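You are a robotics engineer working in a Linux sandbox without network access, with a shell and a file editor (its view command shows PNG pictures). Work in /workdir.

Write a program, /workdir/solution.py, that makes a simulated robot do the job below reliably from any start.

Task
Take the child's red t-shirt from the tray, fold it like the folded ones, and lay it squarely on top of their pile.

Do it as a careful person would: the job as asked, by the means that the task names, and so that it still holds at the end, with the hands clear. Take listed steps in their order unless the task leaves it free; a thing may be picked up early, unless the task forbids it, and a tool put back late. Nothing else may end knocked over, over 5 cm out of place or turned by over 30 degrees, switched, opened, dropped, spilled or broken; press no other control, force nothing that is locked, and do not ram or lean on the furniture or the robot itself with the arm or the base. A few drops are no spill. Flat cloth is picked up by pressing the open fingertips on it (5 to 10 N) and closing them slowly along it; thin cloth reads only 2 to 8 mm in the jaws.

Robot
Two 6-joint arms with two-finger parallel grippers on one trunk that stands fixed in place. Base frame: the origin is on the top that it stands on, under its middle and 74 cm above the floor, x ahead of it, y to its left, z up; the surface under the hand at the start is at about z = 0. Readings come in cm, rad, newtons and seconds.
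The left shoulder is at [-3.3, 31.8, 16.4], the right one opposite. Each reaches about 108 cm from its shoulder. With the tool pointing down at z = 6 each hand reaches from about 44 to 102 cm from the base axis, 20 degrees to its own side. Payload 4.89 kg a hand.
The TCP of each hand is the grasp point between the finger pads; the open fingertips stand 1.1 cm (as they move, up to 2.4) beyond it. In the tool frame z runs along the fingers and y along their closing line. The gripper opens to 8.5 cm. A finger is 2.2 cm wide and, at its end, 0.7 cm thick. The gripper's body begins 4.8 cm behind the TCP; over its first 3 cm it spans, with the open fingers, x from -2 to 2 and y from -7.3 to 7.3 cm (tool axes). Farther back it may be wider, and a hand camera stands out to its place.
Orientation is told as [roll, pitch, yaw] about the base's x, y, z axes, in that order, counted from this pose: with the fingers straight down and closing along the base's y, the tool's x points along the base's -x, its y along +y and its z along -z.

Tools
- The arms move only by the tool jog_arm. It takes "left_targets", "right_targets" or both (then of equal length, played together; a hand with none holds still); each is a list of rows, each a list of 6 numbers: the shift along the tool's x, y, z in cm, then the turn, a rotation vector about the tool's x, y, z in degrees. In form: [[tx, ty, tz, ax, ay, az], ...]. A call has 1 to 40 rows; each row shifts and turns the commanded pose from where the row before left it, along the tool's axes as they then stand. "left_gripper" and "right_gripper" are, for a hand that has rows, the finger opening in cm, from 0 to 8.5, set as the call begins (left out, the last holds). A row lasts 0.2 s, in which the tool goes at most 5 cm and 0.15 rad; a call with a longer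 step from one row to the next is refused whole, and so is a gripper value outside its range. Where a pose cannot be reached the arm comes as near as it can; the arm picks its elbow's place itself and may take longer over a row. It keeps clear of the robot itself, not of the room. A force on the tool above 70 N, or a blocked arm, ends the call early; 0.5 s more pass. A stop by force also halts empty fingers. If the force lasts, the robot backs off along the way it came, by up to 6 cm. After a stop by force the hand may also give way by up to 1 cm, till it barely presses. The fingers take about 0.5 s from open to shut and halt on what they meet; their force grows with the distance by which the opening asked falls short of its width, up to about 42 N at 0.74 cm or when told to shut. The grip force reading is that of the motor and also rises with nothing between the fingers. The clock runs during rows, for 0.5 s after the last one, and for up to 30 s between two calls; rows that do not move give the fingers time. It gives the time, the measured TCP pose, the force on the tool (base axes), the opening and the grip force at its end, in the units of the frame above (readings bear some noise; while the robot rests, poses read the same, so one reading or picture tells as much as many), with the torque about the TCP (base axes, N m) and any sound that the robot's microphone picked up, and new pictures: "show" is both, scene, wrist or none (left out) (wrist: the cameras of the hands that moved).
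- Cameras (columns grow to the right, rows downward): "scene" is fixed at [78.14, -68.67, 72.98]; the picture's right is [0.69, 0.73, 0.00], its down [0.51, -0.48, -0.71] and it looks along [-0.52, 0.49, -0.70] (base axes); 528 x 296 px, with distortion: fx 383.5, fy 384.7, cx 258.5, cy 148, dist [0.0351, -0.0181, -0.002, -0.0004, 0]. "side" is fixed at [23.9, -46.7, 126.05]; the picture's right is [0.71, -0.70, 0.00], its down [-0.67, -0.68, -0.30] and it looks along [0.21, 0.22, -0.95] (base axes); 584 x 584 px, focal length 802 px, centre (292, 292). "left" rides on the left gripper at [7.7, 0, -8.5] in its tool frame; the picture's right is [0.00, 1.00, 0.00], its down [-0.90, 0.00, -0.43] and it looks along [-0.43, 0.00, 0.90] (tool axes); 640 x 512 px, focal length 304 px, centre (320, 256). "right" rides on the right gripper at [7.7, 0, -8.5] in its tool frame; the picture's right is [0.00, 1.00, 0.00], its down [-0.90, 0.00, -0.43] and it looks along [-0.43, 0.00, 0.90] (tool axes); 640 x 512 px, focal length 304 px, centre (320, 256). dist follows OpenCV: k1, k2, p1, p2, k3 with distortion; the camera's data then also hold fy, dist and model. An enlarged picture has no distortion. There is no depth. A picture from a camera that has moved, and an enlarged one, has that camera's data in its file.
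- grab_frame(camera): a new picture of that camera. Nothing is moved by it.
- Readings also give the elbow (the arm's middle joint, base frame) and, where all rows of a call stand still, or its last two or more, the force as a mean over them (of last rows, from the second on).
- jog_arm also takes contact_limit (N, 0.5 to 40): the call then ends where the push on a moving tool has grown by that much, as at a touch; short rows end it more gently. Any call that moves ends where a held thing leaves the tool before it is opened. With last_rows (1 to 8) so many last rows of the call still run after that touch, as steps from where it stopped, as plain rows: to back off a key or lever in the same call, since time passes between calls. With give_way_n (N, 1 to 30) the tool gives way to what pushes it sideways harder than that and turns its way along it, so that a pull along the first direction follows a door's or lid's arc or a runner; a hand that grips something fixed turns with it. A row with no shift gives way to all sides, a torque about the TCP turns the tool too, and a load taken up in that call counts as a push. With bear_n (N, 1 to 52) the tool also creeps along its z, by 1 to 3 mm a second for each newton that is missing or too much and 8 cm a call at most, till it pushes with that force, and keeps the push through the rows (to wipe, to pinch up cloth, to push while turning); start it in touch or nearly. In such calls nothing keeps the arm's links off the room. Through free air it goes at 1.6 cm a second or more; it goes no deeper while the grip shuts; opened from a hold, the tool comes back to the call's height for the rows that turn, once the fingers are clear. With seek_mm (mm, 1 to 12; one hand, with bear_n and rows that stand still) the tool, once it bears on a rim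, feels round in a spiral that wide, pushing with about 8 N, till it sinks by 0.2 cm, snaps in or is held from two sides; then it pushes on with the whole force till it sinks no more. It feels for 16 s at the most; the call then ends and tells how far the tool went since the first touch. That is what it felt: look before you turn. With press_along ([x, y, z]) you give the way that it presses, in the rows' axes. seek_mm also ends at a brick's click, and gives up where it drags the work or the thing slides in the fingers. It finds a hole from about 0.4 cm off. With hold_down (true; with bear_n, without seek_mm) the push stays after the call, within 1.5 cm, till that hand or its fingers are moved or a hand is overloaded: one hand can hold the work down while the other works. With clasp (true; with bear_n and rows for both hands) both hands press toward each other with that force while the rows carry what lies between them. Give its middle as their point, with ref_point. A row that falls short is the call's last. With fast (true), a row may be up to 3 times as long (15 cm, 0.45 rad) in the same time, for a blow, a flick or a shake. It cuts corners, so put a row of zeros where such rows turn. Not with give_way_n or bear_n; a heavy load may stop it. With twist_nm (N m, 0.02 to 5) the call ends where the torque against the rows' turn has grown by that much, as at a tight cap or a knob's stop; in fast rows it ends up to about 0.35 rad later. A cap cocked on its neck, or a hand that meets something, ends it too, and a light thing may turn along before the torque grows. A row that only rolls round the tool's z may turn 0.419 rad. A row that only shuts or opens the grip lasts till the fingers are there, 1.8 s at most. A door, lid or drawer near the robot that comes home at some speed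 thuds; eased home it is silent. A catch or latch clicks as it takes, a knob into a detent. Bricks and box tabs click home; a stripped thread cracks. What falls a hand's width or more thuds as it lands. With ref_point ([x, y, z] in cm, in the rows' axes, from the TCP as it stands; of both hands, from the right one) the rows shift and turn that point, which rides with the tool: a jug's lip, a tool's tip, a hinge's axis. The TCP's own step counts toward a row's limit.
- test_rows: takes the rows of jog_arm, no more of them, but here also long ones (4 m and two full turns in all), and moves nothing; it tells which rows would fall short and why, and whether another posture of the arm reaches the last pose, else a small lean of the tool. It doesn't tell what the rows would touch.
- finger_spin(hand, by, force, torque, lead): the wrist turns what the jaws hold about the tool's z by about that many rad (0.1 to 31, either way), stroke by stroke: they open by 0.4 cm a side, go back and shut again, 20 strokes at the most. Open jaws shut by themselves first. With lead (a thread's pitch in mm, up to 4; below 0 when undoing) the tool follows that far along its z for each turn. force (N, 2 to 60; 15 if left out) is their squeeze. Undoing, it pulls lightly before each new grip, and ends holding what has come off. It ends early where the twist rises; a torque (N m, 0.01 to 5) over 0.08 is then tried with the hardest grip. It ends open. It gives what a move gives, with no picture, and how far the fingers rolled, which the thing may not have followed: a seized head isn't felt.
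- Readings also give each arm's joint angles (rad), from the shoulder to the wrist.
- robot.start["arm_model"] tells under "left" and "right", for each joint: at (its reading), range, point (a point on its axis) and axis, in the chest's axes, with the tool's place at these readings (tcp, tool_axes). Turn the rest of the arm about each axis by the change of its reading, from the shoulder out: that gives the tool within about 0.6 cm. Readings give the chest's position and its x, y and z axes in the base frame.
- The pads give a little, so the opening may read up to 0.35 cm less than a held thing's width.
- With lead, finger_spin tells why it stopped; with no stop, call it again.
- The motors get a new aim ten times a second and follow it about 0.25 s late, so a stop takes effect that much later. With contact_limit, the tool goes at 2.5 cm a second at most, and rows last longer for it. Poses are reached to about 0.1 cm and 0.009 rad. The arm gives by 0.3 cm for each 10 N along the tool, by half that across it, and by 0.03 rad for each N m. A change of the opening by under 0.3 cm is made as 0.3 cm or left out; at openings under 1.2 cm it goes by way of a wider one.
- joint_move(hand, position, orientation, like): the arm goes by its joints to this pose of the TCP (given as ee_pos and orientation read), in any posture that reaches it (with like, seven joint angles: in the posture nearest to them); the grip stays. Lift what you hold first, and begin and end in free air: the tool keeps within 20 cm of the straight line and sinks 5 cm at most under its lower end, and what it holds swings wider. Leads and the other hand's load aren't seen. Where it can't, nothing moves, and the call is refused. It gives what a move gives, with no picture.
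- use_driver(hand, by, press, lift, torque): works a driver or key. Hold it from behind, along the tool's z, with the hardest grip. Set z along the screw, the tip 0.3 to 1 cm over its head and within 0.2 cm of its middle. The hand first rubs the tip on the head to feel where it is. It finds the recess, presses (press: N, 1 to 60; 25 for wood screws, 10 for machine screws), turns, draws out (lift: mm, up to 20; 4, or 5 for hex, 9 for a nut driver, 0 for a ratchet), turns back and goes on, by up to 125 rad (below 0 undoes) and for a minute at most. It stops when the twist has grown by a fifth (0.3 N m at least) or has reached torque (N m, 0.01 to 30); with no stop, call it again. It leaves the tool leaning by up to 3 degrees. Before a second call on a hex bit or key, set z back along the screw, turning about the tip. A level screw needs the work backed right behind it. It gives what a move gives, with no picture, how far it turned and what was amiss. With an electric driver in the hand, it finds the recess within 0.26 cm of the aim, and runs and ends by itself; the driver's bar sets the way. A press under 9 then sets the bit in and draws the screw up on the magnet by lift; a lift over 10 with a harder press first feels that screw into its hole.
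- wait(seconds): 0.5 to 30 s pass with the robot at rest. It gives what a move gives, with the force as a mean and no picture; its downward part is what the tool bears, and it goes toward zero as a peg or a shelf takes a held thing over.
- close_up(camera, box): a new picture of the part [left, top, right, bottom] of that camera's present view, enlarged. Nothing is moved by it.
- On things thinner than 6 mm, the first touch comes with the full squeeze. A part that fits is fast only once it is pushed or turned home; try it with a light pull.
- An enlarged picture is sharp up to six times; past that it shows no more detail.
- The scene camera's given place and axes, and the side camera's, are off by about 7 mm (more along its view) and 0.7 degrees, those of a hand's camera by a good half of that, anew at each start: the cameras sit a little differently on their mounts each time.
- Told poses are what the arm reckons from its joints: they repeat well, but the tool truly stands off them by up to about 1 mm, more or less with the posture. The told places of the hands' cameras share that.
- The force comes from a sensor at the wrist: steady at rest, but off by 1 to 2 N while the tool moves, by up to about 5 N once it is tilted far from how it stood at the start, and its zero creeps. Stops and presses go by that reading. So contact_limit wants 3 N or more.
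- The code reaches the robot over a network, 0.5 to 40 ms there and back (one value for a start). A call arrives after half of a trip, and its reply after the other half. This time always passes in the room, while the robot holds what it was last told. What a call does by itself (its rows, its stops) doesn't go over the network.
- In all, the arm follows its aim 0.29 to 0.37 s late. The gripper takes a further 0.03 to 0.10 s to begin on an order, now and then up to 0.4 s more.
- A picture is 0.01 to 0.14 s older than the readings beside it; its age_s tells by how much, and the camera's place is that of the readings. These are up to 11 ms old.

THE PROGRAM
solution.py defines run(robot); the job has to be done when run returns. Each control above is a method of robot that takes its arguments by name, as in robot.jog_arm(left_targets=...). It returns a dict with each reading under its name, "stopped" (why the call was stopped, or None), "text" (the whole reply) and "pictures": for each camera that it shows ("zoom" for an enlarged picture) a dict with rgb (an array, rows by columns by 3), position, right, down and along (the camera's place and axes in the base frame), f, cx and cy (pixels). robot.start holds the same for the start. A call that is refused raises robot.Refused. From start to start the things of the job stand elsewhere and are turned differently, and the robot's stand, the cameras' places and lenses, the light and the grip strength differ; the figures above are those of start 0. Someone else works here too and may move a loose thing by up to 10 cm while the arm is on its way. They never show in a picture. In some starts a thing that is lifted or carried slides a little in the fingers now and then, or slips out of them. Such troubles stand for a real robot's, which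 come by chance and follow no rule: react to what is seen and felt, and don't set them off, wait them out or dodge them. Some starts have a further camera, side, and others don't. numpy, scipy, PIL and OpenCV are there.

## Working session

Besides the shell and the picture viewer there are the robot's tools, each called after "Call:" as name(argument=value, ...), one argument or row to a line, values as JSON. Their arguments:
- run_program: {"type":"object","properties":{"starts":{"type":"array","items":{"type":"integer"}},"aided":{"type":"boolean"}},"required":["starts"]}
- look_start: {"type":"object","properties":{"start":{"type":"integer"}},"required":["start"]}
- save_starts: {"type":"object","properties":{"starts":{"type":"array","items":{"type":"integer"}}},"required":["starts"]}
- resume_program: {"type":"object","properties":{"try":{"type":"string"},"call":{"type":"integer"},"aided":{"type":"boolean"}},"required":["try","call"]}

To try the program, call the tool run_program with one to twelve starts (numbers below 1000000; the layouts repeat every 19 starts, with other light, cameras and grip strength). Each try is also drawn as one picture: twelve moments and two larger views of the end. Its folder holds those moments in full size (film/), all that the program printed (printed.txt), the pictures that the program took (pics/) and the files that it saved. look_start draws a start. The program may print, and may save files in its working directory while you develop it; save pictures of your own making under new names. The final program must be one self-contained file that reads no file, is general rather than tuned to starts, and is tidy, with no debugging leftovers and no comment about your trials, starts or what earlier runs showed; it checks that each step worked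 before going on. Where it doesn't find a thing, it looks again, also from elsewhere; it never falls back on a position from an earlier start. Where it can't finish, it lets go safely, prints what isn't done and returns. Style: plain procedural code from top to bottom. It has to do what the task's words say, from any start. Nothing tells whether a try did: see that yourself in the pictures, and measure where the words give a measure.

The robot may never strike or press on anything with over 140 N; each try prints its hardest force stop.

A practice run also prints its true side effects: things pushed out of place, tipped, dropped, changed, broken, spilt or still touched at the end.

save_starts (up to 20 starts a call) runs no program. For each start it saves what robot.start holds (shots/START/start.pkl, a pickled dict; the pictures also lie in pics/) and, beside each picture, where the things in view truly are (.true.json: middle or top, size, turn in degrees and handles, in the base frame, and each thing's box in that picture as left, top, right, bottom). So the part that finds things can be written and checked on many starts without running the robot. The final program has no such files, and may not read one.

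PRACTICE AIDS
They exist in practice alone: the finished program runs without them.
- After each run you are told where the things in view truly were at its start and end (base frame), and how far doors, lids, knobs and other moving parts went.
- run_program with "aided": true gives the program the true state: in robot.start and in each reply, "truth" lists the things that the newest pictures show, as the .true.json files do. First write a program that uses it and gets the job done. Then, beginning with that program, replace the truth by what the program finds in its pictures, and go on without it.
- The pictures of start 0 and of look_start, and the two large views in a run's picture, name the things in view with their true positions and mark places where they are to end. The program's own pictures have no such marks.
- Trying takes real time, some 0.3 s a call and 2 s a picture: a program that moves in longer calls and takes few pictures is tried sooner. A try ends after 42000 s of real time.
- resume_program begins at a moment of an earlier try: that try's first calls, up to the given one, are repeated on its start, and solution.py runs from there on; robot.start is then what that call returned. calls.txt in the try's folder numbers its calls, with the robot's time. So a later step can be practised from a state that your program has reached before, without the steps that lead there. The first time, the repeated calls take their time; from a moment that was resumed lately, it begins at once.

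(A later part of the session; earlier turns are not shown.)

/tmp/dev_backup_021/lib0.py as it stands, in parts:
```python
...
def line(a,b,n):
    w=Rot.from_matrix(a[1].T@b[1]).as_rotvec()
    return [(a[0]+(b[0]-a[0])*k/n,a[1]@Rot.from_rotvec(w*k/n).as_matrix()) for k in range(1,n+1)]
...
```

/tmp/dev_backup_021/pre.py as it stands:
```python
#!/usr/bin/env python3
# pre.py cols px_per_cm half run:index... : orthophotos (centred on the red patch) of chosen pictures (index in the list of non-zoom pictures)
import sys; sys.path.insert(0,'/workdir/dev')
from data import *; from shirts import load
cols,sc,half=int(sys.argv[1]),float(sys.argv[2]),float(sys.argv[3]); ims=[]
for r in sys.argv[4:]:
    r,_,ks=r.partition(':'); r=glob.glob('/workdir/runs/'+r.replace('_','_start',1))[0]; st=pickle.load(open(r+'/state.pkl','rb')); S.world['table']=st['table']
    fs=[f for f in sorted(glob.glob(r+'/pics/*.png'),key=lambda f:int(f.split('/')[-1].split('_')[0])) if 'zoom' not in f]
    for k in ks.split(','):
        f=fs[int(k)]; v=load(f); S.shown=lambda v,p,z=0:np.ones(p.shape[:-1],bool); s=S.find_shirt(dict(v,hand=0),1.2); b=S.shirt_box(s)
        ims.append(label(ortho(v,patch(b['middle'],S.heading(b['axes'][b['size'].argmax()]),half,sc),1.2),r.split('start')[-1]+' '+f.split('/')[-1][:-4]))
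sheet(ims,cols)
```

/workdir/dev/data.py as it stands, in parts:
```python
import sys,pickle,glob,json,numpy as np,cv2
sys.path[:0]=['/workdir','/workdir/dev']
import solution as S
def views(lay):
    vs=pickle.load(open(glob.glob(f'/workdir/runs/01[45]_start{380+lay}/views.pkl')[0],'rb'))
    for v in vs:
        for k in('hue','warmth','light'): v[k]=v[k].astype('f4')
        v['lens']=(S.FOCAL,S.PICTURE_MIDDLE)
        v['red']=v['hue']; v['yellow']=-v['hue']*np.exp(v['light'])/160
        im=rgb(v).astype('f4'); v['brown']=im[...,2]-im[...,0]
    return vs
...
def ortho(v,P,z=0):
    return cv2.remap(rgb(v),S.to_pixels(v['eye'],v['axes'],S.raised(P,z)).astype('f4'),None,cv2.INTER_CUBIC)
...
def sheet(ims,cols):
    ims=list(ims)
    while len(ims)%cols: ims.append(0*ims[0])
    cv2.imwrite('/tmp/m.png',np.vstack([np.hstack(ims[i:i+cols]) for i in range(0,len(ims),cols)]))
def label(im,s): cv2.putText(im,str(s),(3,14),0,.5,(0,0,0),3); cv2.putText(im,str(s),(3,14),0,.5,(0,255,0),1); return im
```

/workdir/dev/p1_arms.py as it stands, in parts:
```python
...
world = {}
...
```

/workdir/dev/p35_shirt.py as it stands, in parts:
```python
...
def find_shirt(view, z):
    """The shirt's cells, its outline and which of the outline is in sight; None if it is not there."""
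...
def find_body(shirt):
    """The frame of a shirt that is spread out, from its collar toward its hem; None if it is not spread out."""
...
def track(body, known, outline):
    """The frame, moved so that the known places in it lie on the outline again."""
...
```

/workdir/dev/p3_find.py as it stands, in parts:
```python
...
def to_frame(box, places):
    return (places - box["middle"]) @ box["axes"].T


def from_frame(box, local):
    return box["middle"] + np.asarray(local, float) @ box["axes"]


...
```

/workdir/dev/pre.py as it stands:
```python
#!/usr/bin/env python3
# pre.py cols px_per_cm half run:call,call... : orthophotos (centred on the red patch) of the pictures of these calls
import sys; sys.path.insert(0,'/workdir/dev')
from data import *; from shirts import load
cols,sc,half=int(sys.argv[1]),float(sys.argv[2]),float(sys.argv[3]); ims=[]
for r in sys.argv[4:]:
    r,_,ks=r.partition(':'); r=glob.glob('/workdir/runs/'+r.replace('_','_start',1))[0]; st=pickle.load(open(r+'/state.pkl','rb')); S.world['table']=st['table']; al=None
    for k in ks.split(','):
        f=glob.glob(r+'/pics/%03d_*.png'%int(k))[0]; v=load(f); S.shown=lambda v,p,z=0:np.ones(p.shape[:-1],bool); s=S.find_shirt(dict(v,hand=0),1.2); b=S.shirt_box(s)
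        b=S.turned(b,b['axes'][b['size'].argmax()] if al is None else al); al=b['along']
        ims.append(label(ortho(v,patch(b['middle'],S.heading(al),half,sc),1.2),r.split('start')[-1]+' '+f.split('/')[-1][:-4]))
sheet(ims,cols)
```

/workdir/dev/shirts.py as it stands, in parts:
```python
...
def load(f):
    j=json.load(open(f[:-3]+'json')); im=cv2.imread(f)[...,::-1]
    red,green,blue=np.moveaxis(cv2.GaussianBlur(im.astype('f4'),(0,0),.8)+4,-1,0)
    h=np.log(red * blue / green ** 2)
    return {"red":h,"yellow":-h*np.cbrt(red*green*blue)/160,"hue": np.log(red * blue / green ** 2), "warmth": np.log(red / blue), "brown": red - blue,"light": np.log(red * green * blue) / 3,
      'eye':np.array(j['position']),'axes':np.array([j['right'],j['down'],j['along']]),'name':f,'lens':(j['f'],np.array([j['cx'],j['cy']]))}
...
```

View /tmp/m.png

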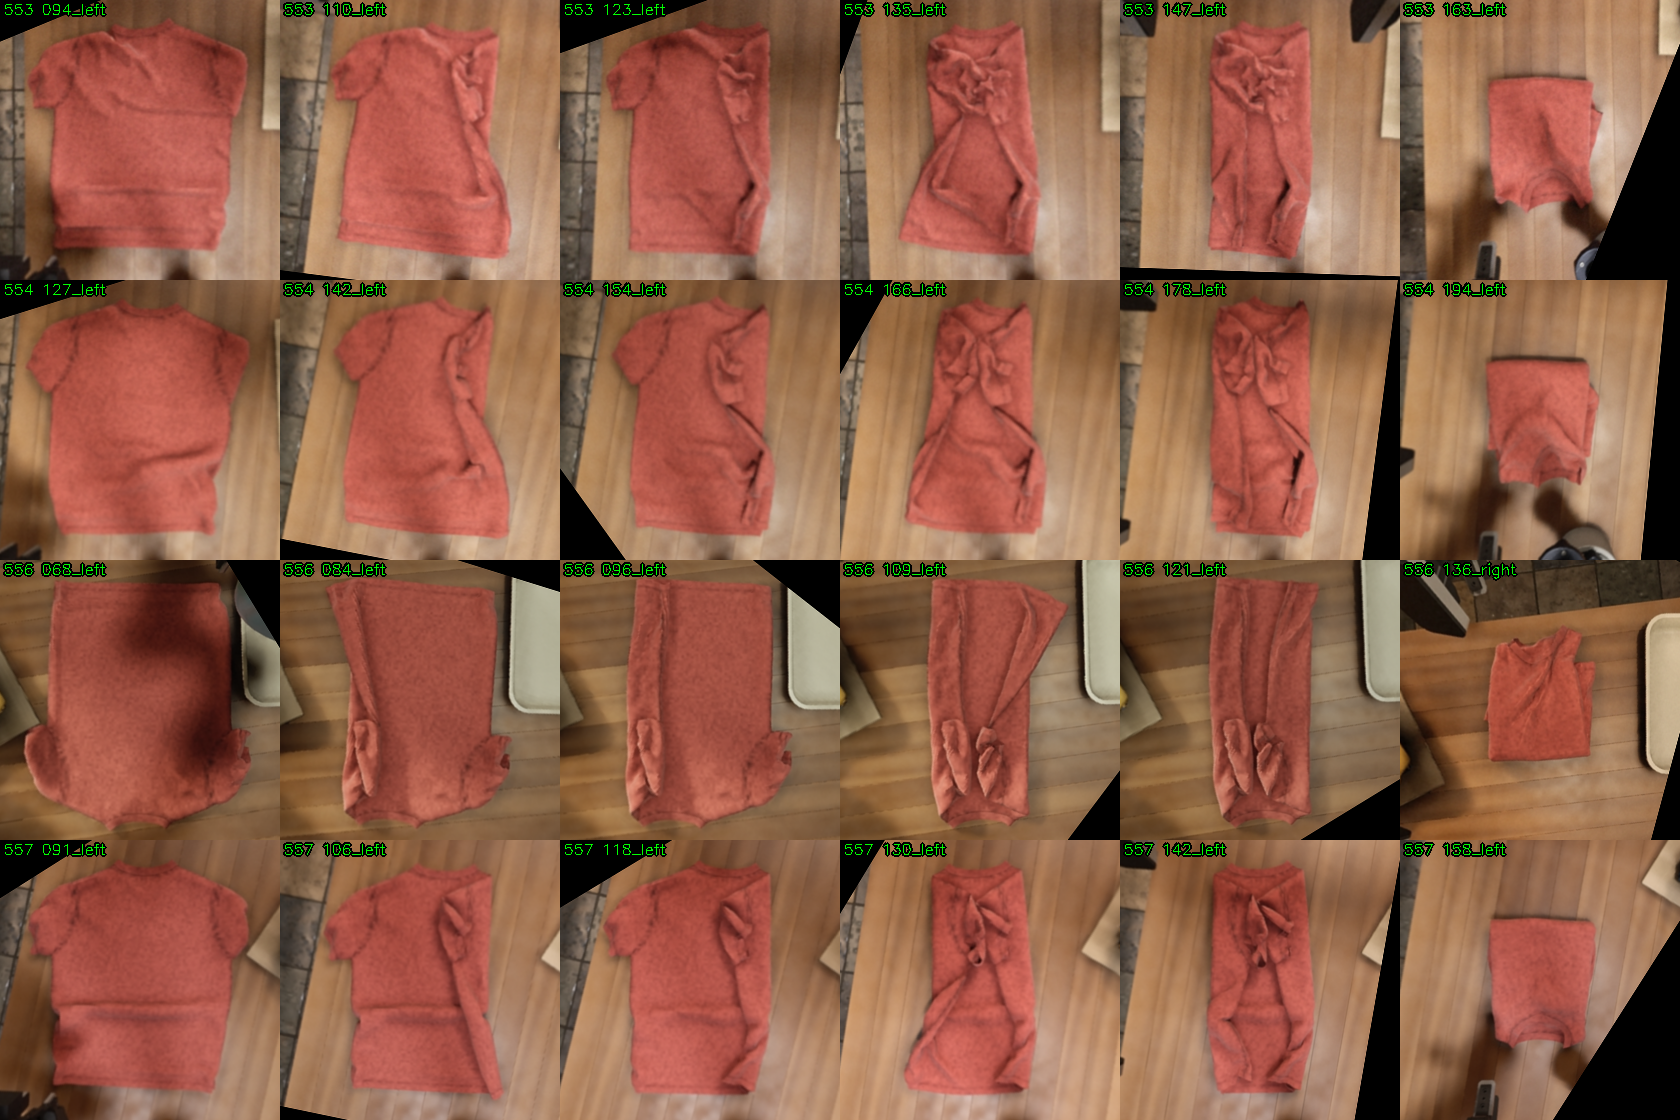

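```bash
cd /workdir; grep -h -E "flat\?|pass hem" runs/03[3]_*/log.txt runs/021_*/log.txt runs/035_start565/log.txt | cut -c1-150; grep -n "def hem_pass" -A25 dev/lib1.py | head -60; python dev/pre.py 5 5 32 035_553:56,75,94 035_554:56,76,95,111 035_557:56,75,91
```

```text
 87.2  817 pass hem 1 [[52.4, -13.1], [27.7, -1.1]] hem -1 [24. -6.] -170
127.6 1368    flat? [45.1 32.5] [5.4 4.4] [-1.7 -2.4] 0.9 1433.0
 92.4  910 pass hem 1 [[18.3, -13.0], [30.3, 11.1]] hem -1 [20. 20.] 105
156.1 1493    flat? [43.1 32. ] [4.6 4.2] [-1.7 -2.5] 1.0 1358.25
117.1 1077 pass hem 1 [[34.8, -35.3], [19.4, -13.4]] hem -1 [18. -4.] 145
160.3 1651    flat? [43.4 33. ] [4. 4.] [-1.3 -2.4] 1.2 1408.1875
 92.0  953 pass hem 1 [[24.1, -14.5], [43.7, 4.3]] hem -1 [  8. -14.] 155
164.5 1613    flat? [43.8 32.5] [5.  3.6] [-1.9 -1.9] 0.8 1402.25
217.7 2339 pass hem 1 [[36.5, 5.2], [56.8, -14.6]] hem 1 [ 38. -46.] -65
294.9 2938    flat? [44.5 32.5] [4.6 2.5] [-2.2 -1.7] 0.9 1397.3125
 97.3 1000 pass hem 1 [[24.1, -11.2], [45.1, 7.4]] hem -1 [ 26. -22.] -140
154.8 1395    flat? [44. 33.] [2.8 4.2] [-1.9 -1.7] 1.3 1418.25
110.2 1064 pass hem 1 [[11.8, -22.1], [28.1, 1.3]] hem 1 [ 34. -36.] -50
186.8 1771    flat? [43.9 32.5] [2.9 2.8] [-0.3 -4.8] 1.5 1348.875
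186.8 1814 pass hem 1 [[42.8, -26.6], [25.2, -44.5]] hem 1 [ 36. -42.] -60
269.2 2498    flat? [43.3 32. ] [2.2 3.4] [-2.6 -3.6] 1.4 1312.9375
269.2 2542 pass hem 1 [[48.3, -36.4], [25.8, -47.3]] hem 1 [ 36. -42.] -60
345.4 3165    flat? [44.2 33. ] [3.3 2.8] [-3.6 -2.5] 2.2 1382.1875
170.1 1131 pass hem 1 [[-18.0, 13.2], [-42.0, -0.9]] hem 1 [-22.   4.] -45
230.0 1425    flat? [42.  32.5] [4.4 3.8] [-1.  -1.8] 0.7 1332.6875
 91.3  695 pass hem 1 [[24.1, -14.1], [43.7, 3.7]] hem -1 [  8. -14.] 155
160.4 1070    flat? [43.4 32. ] [5.1 4.9] [-2.3 -2.4] 0.7 1388.5625
104.6  809 pass hem 1 [[24.2, -12.3], [44.0, 7.3]] hem -1 [ 24. -22.] -140
163.2 1089    flat? [43.7 32.5] [4.2 3.8] [-1.2 -1.6] 0.7 1403.8125
109.6  631 pass hem 1 [[49.3, -12.8], [22.9, -4.0]] hem -1 [22. 10.] 160
147.8  874    flat? [44.1 33. ] [2.9 4. ] [-1.6 -1.2] 0.9 1425.1875
200.6 1257 pass hem 1 [[-25.0, 21.2], [-43.4, 0.9]] hem 1 [-24.   2.] -40
259.7 1567    flat? [42.3 33. ] [3.6 4.7] [-2.8 -1.5] 0.8 1338.125
184.9 1483 pass hem 1 [[-51.4, 6.6], [-34.8, 27.6]] hem -1 [-54.  22.] 150
244.7 1741    flat? [43.4 32. ] [2.6 3.4] [-2.4 -1.3] 0.6 1342.8125
213.6 1150 pass hem 1 [[-47.8, -1.1], [-32.3, 22.6]] hem -1 [-54.  22.] 150
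247.2 1367    flat? [43.1 32.5] [3.1 4.2] [-2.8 -1.7] 1.6 1361.0
```

View /tmp/m.png

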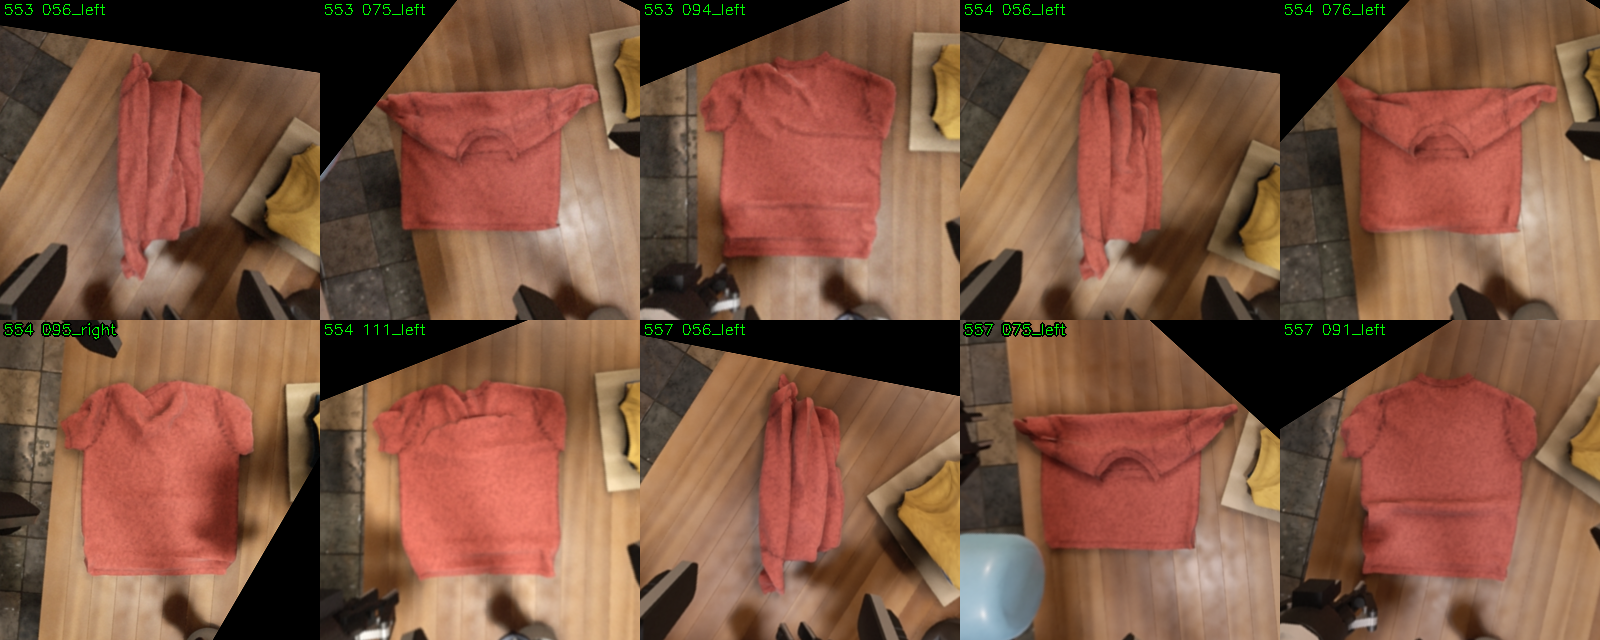

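```bash
cd /workdir; for r in 532 533 536 540; do ls runs/033_start$r/pics | grep png | sort -n | tail -10| tr '\n' ' '; echo; grep -E "sides|box|result|collar" runs/033_start$r/log.txt | cut -c1-160; done
```

```text
113_left.png 124_left.png 127_left.png 139_left.png 141_left.png 145_left.png 154_left.png 155_right.png 161_left.png 162_zoom.png 
151.3 1621    sides 1 sleeve 9.8 -14.4/8.8 -20.3/8.6 -20.0/8.5 -15.9/8.7 -15.9/9.3 -15.7/13.1 -15.5/12.1 v 0.4 44.1
167.6 1801    sides 1 hem 9.3 -14.2/8.9 -20.4/8.6 -19.8/8.5 -15.9/8.7 -15.9/8.6 -15.7/8.3 -15.4/8.3 v 0.4 44.4
186.1 2100    sides -1 sleeve 10.0 -9.5/8.9 -9.5/8.7 -9.6/8.4 -10.2/8.7 -12.9/8.5 -14.9/8.5 -11.9/8.2 v 0.5 44.4
204.5 2270    sides -1 hem 9.6 -9.3/8.7 -9.3/8.8 -9.4/8.7 -9.7/8.7 -9.8/8.5 -9.4/8.1 -9.2/8.0 v 0.1 44.8
204.5 2270    collar 7.6 4.7
234.6 2684    box [22.8443713 18.       ] -9.0/8.7 -9.1/9.0 -9.2/9.1 -9.0/9.3 -9.1/9.2 -9.2/9.6 -9.1/9.2 v -11.4 11.5
272.7 3335    box [21.78516525 20.5       ] -11.0/10.2 -10.8/11.1 -10.4/10.5 -10.0/10.2 -9.8/9.6 -10.2/9.0 -9.7/8.2 v -10.9 11.4
272.7 3335    result -10.7/10.5 -10.6/11.3 -10.2/10.7 -9.8/10.4 -9.6/9.9 -9.9/9.3 -9.4/8.5 v -10.8 11.5
117_right.png 127_right.png 131_left.png 143_right.png 145_left.png 148_left.png 156_left.png 157_right.png 164_left.png 165_zoom.png 
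178.9 1784    sides 1 sleeve 9.9 -14.4/9.1 -19.6/9.3 -19.0/9.0 -15.7/8.9 -15.8/11.5 -15.4/14.7 -14.6/13.3 v 0.2 42.9
209.5 1988    sides 1 hem 9.4 -14.8/9.4 -19.8/9.5 -18.8/9.4 -15.7/9.2 -15.7/9.4 -15.4/9.0 -14.4/9.4 v 0.3 43.3
228.2 2254    sides -1 sleeve 9.8 -8.8/9.3 -9.0/9.4 -9.1/9.3 -9.2/9.3 -11.9/9.5 -14.2/9.3 -13.6/9.4 v -0.4 43.2
256.0 2459    sides -1 hem 9.3 -8.5/9.4 -8.8/9.6 -8.9/9.3 -9.1/9.1 -9.1/9.4 -8.5/8.8 -8.7/8.3 v -0.3 43.4
256.0 2460    collar 7.5 34.1
291.3 3049    box [23.07269434 18.        ] -8.9/7.7 -9.1/8.6 -8.8/8.7 -9.2/9.2 -9.4/9.4 -8.5/9.5 -7.9/9.5 v -11.5 11.9
325.8 3534    box [22.76246935 19.5       ] -10.0/10.6 -10.4/11.1 -10.0/10.4 -9.3/9.8 -8.7/9.7 -8.8/9.3 -8.8/9.4 v -11.4 11.7
325.8 3534    result -9.8/10.5 -10.4/11.0 -10.2/10.4 -9.4/9.6 -8.7/9.8 -8.6/9.5 -8.5/9.6 v -11.6 11.5
114_right.png 124_right.png 128_left.png 139_right.png 141_right.png 145_left.png 153_left.png 154_right.png 160_right.png 161_zoom.png 
183.9 1911    sides 1 sleeve 9.9 -15.3/9.2 -20.2/9.2 -18.8/9.1 -16.4/9.6 -16.4/11.1 -15.5/12.5 -14.9/13.4 v 0.3 43.6
200.2 2113    sides 1 hem 9.4 -15.2/9.1 -20.5/9.3 -19.0/9.6 -16.4/9.9 -16.3/10.0 -15.4/9.0 -14.5/8.5 v 0.1 44.0
222.3 2360    sides -1 sleeve 9.9 -8.6/9.1 -8.9/9.4 -9.1/9.5 -9.5/9.8 -11.1/10.1 -13.7/9.4 -14.6/8.7 v 0.3 43.9
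239.6 2534    sides -1 hem 9.3 -8.7/9.0 -9.1/9.4 -9.5/9.7 -10.3/10.0 -10.3/9.9 -9.3/9.0 -8.7/8.2 v 0.4 44.8
239.6 2534    collar 7.4 7.9
268.9 2914    box [23.7178314 20.       ] -8.2/8.7 -9.3/9.2 -9.7/9.6 -10.5/10.1 -10.4/10.0 -9.9/10.0 -9.7/10.1 v -11.9 12.3
309.3 3535    box [23.20118993 20.        ] -9.9/9.8 -10.1/10.4 -9.8/10.3 -10.2/10.0 -10.4/10.1 -9.9/9.6 -9.8/9.7 v -11.6 12.1
309.3 3535    result -9.2/10.5 -9.4/11.1 -9.2/10.8 -9.9/10.5 -10.1/10.4 -9.7/9.8 -9.6/9.9 v -11.6 12.2
134_left.png 144_left.png 148_left.png 159_right.png 161_left.png 164_left.png 173_left.png 174_right.png 180_left.png 181_zoom.png 
179.8 1742    sides 1 sleeve 10.0 -14.6/10.3 -19.8/13.1 -20.3/11.4 -16.0/10.8 -16.1/12.5 -15.4/15.0 -15.5/15.6 v 0.1 43.8
196.1 2011    sides 1 sleeve 10.0 -15.1/11.4 -19.8/10.8 -20.0/9.5 -16.0/8.4 -16.0/10.4 -15.7/13.5 -15.7/10.3 v 0.3 43.8
211.4 2286    sides 1 sleeve 10.0 -15.2/11.3 -20.0/10.6 -15.7/9.0 -15.9/8.1 -16.1/9.9 -15.7/13.5 -15.9/9.8 v 0.5 43.6
228.3 2477    sides 1 hem 9.5 -15.2/11.3 -20.0/10.6 -15.7/9.5 -15.9/8.5 -16.1/7.2 -15.7/6.7 -15.8/8.1 v 0.5 43.8
247.2 2742    sides -1 sleeve 9.5 -6.6/11.4 -7.6/10.6 -8.7/9.4 -9.4/8.6 -12.1/7.2 -14.7/6.8 -13.6/8.1 v 0.5 43.4
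266.1 2907    sides -1 hem 10.5 -6.7/11.3 -7.6/10.5 -8.7/9.4 -9.3/8.4 -10.6/7.2 -11.0/6.4 -11.1/7.6 v 0.6 43.8
266.1 2908    collar 7.5 16.7
300.9 3350    box [23.20514049 18.        ] -8.5/9.0 -8.8/9.0 -9.6/9.1 -9.0/9.1 -8.9/9.2 -9.2/9.4 -9.1/9.3 v -11.6 11.9
340.6 3835    box [22.29760118 19.        ] -9.6/10.1 -10.1/10.7 -10.2/10.1 -9.8/9.6 -9.4/9.2 -8.8/8.7 -9.1/8.5 v -11.1 11.3
340.6 3835    result -9.5/10.2 -10.0/10.8 -10.1/10.2 -9.7/9.7 -9.3/9.3 -8.7/8.8 -9.0/8.6 v -10.2 12.3
```

```bash
cd /workdir; python dev/pre.py 6 8.5 16 035_553:163,222 035_554:194,251 035_556:136,159 035_557:158,243 033_532:139,161 033_533:143,164 033_536:139,160 033_540:159,180
```

```text
(no output)
```

View /tmp/m.png

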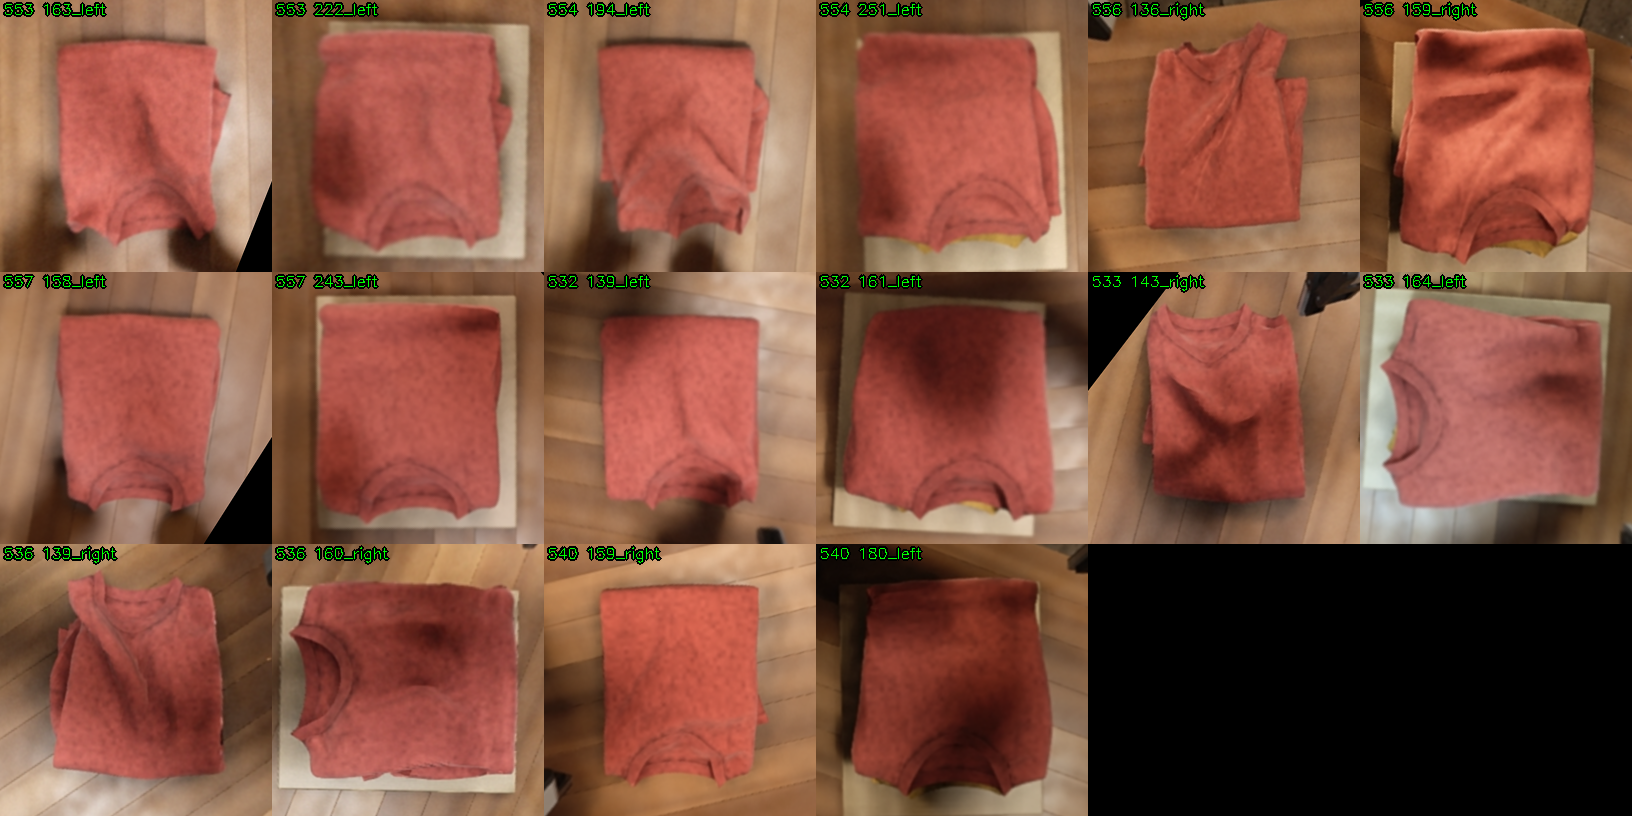

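```bash
cd /workdir; for r in 532 533 536 540; do ls runs/033_start$r/pics | grep png | sort -n | tail -19| head -11| tr '\n' ' '; echo; done; cat > /tmp/v1.py <<'E'
import sys; sys.path.insert(0,'/workdir/dev')
from data import *; from shirts import load
ims=[]; sc=9
for r in sys.argv[1:]:
    r,_,ks=r.partition(':'); r=glob.glob('/workdir/runs/'+r.replace('_','_start',1))[0]; st=pickle.load(open(r+'/state.pkl','rb')); S.world['table']=st['table']; body=None
    for i,k in enumerate(ks.split(',')):
        f=glob.glob(r+'/pics/%03d_*.png'%int(k))[0]; v=load(f); S.shown=lambda v,p,z=0:np.ones(p.shape[:-1],bool); s=S.find_shirt(dict(v,hand=0),.5)
        if body is None: body=S.find_body(s)
        else:
            side=1 if i<3 else -1
            body=S.track(body,out[side*out[:,1]<3],s['outline'])
        out=S.to_frame(body,s['outline'])
        if i in(0,2,4):
            P=S.from_frame(body,np.stack(np.meshgrid(np.arange(-3,22,1/sc),np.arange(-24,24,1/sc),indexing='ij'),-1))
            im=ortho(v,P,.5).astype('f4'); g=im.mean(-1,keepdims=True); im=np.clip(im+2*(im-cv2.GaussianBlur(im,(0,0),8)),0,255).astype('u1')
            for u in(-9,0,9): cv2.line(im,(int((24+u)*sc),0),(int((24+u)*sc),25*sc),(255,255,0),1)
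            ims.append(label(im,r.split('start')[-1]+' '+f.split('/')[-1][:-4]))
sheet(ims,3)
E
python /tmp/v1.py 035_553:94,110,123,135,147 035_554:127,142,154,166,178 035_556:68,84,96,109,121 035_557:91,106,118,130,142
```

```text
067_left.png 070_left.png 071_zoom.png 075_left.png 085_left.png 088_left.png 098_left.png 100_left.png 111_left.png 113_left.png 124_left.png 
059_left.png 071_right.png 072_zoom.png 076_right.png 086_right.png 090_left.png 101_left.png 103_left.png 113_left.png 117_right.png 127_right.png 
058_left.png 071_right.png 072_zoom.png 076_right.png 086_right.png 089_right.png 099_right.png 102_right.png 112_right.png 114_right.png 124_right.png 
082_left.png 084_left.png 095_left.png 097_left.png 107_left.png 109_left.png 119_left.png 122_left.png 132_left.png 134_left.png 144_left.png 
```

View /tmp/m.png

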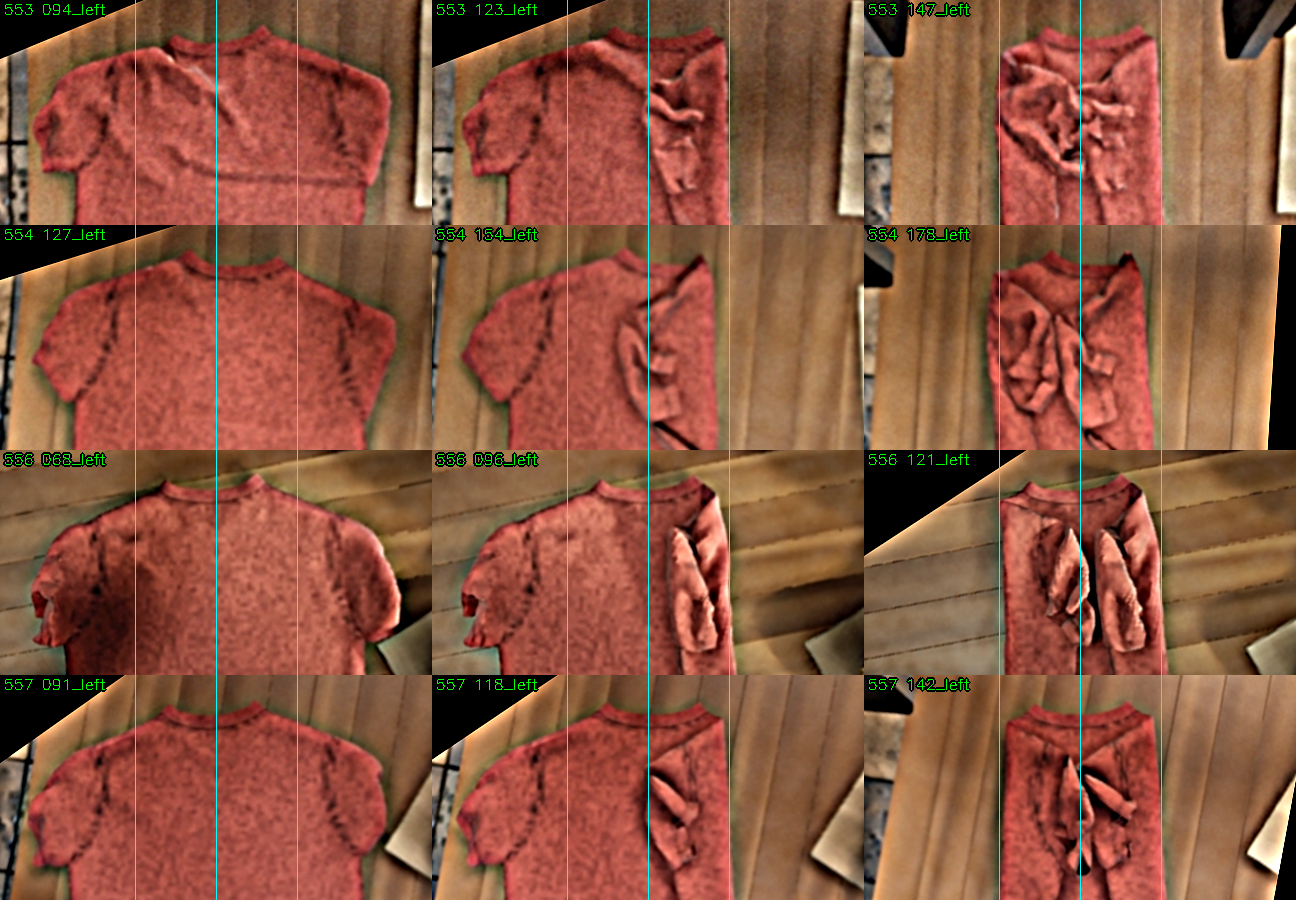

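```bash
cd /workdir; cat dev/mock.py dev/t/t7.py dev/t/t6.py dev/t/t15.py; cat dev/sub.py; tail -8 runs/033_start537/log.txt | cut -c1-200; tail -5 runs/033_start537/calls.txt
```

```text
"""Kinematic stand-in for the robot, to test planning offline."""
import pickle,numpy as np
from scipy.spatial.transform import Rotation as Rot
class Mock:
    class Refused(Exception): pass
    def __init__(s,S,layout):
        s.S=S; s.start=pickle.load(open(f'/workdir/shots/{layout}/start.pkl','rb')); s.r=dict(s.start); s.log=[]; s.worst=99
        S.world.clear(); S.world.update(robot=s,reading=s.start)
        s.P={h:S.pose(h) for h in S.HANDS}; s.q={h:S.joints_for(h,*s.P[h]) for h in S.HANDS}
    def jog_arm(s,**k):
        S=s.S; r=dict(s.r); n=max(len(k.get(h+'_targets',[])) for h in S.HANDS); assert 1<=n<=40
        for i in range(n):
            for h in S.HANDS:
                if h+'_targets' in k:
                    row=np.array(k[h+'_targets'][i]); p,R=s.P[h]; assert np.linalg.norm(row[:3])<=5 and np.linalg.norm(np.radians(row[3:]))<=.15
                    s.P[h]=(p+R@row[:3],R@Rot.from_rotvec(np.radians(row[3:])).as_matrix()); q=S.joints_for(h,*s.P[h])
                    if not np.abs(q-s.q[h]).max()<.6: print('MOCK jump',h,s.q[h].round(2),q.round(2))
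                    s.q[h]=q
            c=min(S.clearance(h,s.q[h],s.q[S.OTHER[h]]) for h in S.HANDS); s.worst=min(s.worst,c)
            if c<-.5: print('MOCK clearance',round(float(c),1),[s.P[h][0].round() for h in S.HANDS])
            s.log.append({h:s.q[h] for h in S.HANDS})
        for h in S.HANDS:
            r[h+'_ee_pos']=s.P[h][0].tolist(); r[h+'_orientation']=Rot.from_matrix(s.P[h][1]@S.TOOL_DOWN).as_euler('xyz').tolist(); r[h+'_joint angles']=np.insert(s.q[h],2,0).tolist()
            if h+'_gripper' in k: r[h+'_opening']=max(k[h+'_gripper'],.3)
        r['time_s']=round(r['time_s']+.2*n+.5,1); r['stopped']=None; r['text']=''; s.r=r; return r
    def grab_frame(s,camera):
        eye,ax=s.S.camera_pose(*s.P[camera])
        return {'pictures':{camera:dict(rgb=np.zeros((512,640,3),'u1'),position=eye,right=ax[0],down=ax[1],along=ax[2])}}
import sys,time,io,contextlib; sys.path.insert(0,'/workdir/dev')
from data import *
from mock import Mock
W=pickle.load(open('/workdir/dev/worlds.pkl','rb')); reach=pickle.load(open('/workdir/dev/reach.pkl','rb'))
def q(f,*a):
    b=io.StringIO()
    with contextlib.redirect_stdout(b):
        try: r=f(*a)
        except S.Setback as e: r=None; print('FAIL')
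    x=b.getvalue()
    for k in ['np.float64','   option','   alone',"'",'[',']','(',')',',']: x=x.replace(k,'')
    return r,x.replace('left ','L').replace('right ','R').replace('\n',';')
def folds(site):
    o=[]
    for s in(1,-1):
        for a,b,h in(((-30,20),(-30,-2),1.8),((-.7,15.3),(-2.2,3),1.2)):
            o.append(q(S.plan_fold,S.from_frame(site,[a[0],s*a[1]]),S.from_frame(site,[b[0],s*b[1]]),h)[1])
    o.append(q(S.plan_fold,S.from_frame(site,[-.5,0]),S.from_frame(site,[-34,0]),2.4)[1])
    B=S.frame(S.from_frame(site,[-29.7,0]),site['along'],(25,18)); o.append(' carry'+q(S.plan_carry,B,S.world['pile'])[1]); return ''.join(o)
def setup(lay):
    m=Mock(S,lay); S.world.update(W[lay],reach=reach); P=S.world['pile']=dict(W[lay]['pile']); S.world['trail']={}; S.world['sites']={}; return m
if __name__=='__main__':
  for lay in map(int,sys.argv[1:]):
    setup(lay); first=S.frame((-46,30),S.direction(np.radians(135)))
    for c,site in S.best_sites('hem',30.5,1)[:9]:
        o=S.pass_options('hem',S.from_frame(first,[(0,15),(0,-15)]),30.5,{1:[(c,site)]})
        t=time.time(); x=q(S.best_pass,'hem',o[:1])[1]; t1=time.time()
        print(lay,x,folds(site),round(t1-t,1),round(time.time()-t1,1))
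import os
from t7 import *
SH=np.array([(2.4,16),(-25.5,16),(-25,20),(-31,22),(-37.5,15),(-41.6,6)]); SH=np.r_[SH,(SH*[1,-1])[::-1]]
SL=np.array([(1,23),(-10,16),(-30,15)]); SL=np.r_[SL,(SL*[1,-1])[::-1]]
def site(r): s=r[1]; return f"{s['kind']} {s['side']*s['order']} {s['middle']} {np.degrees(S.heading(s['along'])):.0f}"
def draw(lay,sites):
    im=np.full((330,330,3),255,'u1'); c=S.world['table']['middle']*[1,.4]
    px=lambda P:(165-2.1*(np.array(P)-c)[...,::-1]).astype('i4')
    box=lambda b,m=0:S.from_frame(b,np.array([(1,1),(1,-1),(-1,-1),(-1,1)])*(b['size']/2+m))
    for P,col in[(box(S.world['table']),(0,0,0)),(box(S.world['tray']),(128,128,128)),(box(S.world['pile']),(0,180,220)),(box(S.world['pile'],2.6),(0,180,220))]+sites: cv2.polylines(im,[px(P)],True,col,1,cv2.LINE_AA)
    for p,r in(((6,42),7.6),((6,-42),7.6),((0,0),5.4)): cv2.circle(im,tuple(map(int,px(p))),int(r*2.1),(0,0,0))
    cv2.imwrite(f'/tmp/site{lay:02}.png',label(im,lay))
for lay in map(int,sys.argv[1:]):
    if not os.path.exists(f'/workdir/shots/{lay}/start.pkl'): print('no',lay); continue
    m=setup(lay); t0=time.time(); P=[]
    t=truth(lay)['wash tray']; F=S.frame(t['centre'][:2],S.direction(np.radians(t['yaw']-97)))
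    r,x=q(S.plan_pass,'sleeves',S.from_frame(F,[(-6,8),(6.6,-6.9)]),42,1); o=[lay,r and site(r),x.split('planned')[-1]]
    if r and r[1]['kind']=='relay': r,x=q(S.plan_pass,'sleeves',S.from_frame(r[1],[(0,21),(0,-21)])[::r[1]['side']],42,1); o+=[r and site(r),x.split('planned')[-1]]
    if r:
        P+=[(S.from_frame(r[1],SL),(255,128,0))]
        t1=time.time(); r,x=q(S.plan_pass,'hem',S.from_frame(r[1],[(-28,-13.5),(-28,13.5)]),28,1); o+=[r and site(r),r and q(S.folding_cost,r[1])[1][14:],x.split('planned')[-1],round(time.time()-t0)]
    if r:
        P+=[(S.from_frame(r[1],SH),(0,0,255))]; B=S.frame(S.from_frame(r[1],(-7,0)),-r[1]['along'],S.FOLDED); c,G=S.plan_delivery(B,S.world['pile'])
        o+=['direct %.0f'%S.plan_carry(B,S.world['pile'])[0],'goal (%.0f,%.0f) %.0f carry %.0f'%(*G['middle'],np.degrees(S.heading(G['along'])),S.plan_carry(B,G)[0])]
        P+=[(S.from_frame(G,np.array([(1,1),(1,-1),(-1,-1),(-1,1)])*S.BOARD/2),(0,160,0))]
    print(*[str(k)[:60] for k in o],sep=' | ',flush=True); draw(lay,P)
from t7 import *
for lay in map(int,sys.argv[1:]):
    setup(lay); print(lay,'table',S.world['table']['middle'].round(),S.world['table']['size'],round(np.degrees(S.heading(S.world['table']['along']))))
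    for sense in (1,-1):
        for c,site in S.best_sites('hem',29,sense):
            r,x=q(S.folding_cost,site); print('  hem',sense,site['middle'],round(np.degrees(S.heading(site['along']))),'%.0f'%c,x[14:],'%.0f'%(c+r),flush=True)
    for sense in (1,-1):
        print('  sleeves',sense,' '.join('(%d,%d)%d:%d'%(*s['middle'],np.degrees(S.heading(s['along'])),c) for c,s in S.best_sites('sleeves',42,sense)))
def sub(f,a,b):
    f='/workdir/dev/'+f; s=open(f).read(); assert s.count(a)==1,(f,s.count(a),a); open(f,'w').write(s.replace(a,b))
def between(f,a,b,new):
    f='/workdir/dev/'+f; s=open(f).read(); i=s.index(a); j=s.index(b,i+1) if b else len(s); open(f,'w').write(s[:i]+new+s[j:])
294.9 2952    option 27.4 sleeves -1 [ 16. -30.] -160 dp inf
294.9 2954    option 27.6 sleeves -1 [ 24. -28.] -135 dp inf
294.9 2957    option 28.0 sleeves -1 [ 30. -22.] -135 dp inf
294.9 2959    option 28.1 sleeves -1 [ 18. -40.] -175 dp inf
294.9 2961    option 28.2 sleeves -1 [ 14. -32.] -150 dp inf
294.9 2961 pass sleeves -1 [[10.4, -28.2], [43.6, -14.2]] sleeves -1 [ 20. -34.] -115
329.6 2991    hover right 99 [0.1 0.2 0.2]
336.3 3048 The shirt is not folded on the pile: the left hand did not get where it was to go (out of reach).
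92 329.6 s grab_frame
93 332.4 s jog_arm
94 333.9 s jog_arm
95 334.8 s jog_arm
96 336.3 s jog_arm
```

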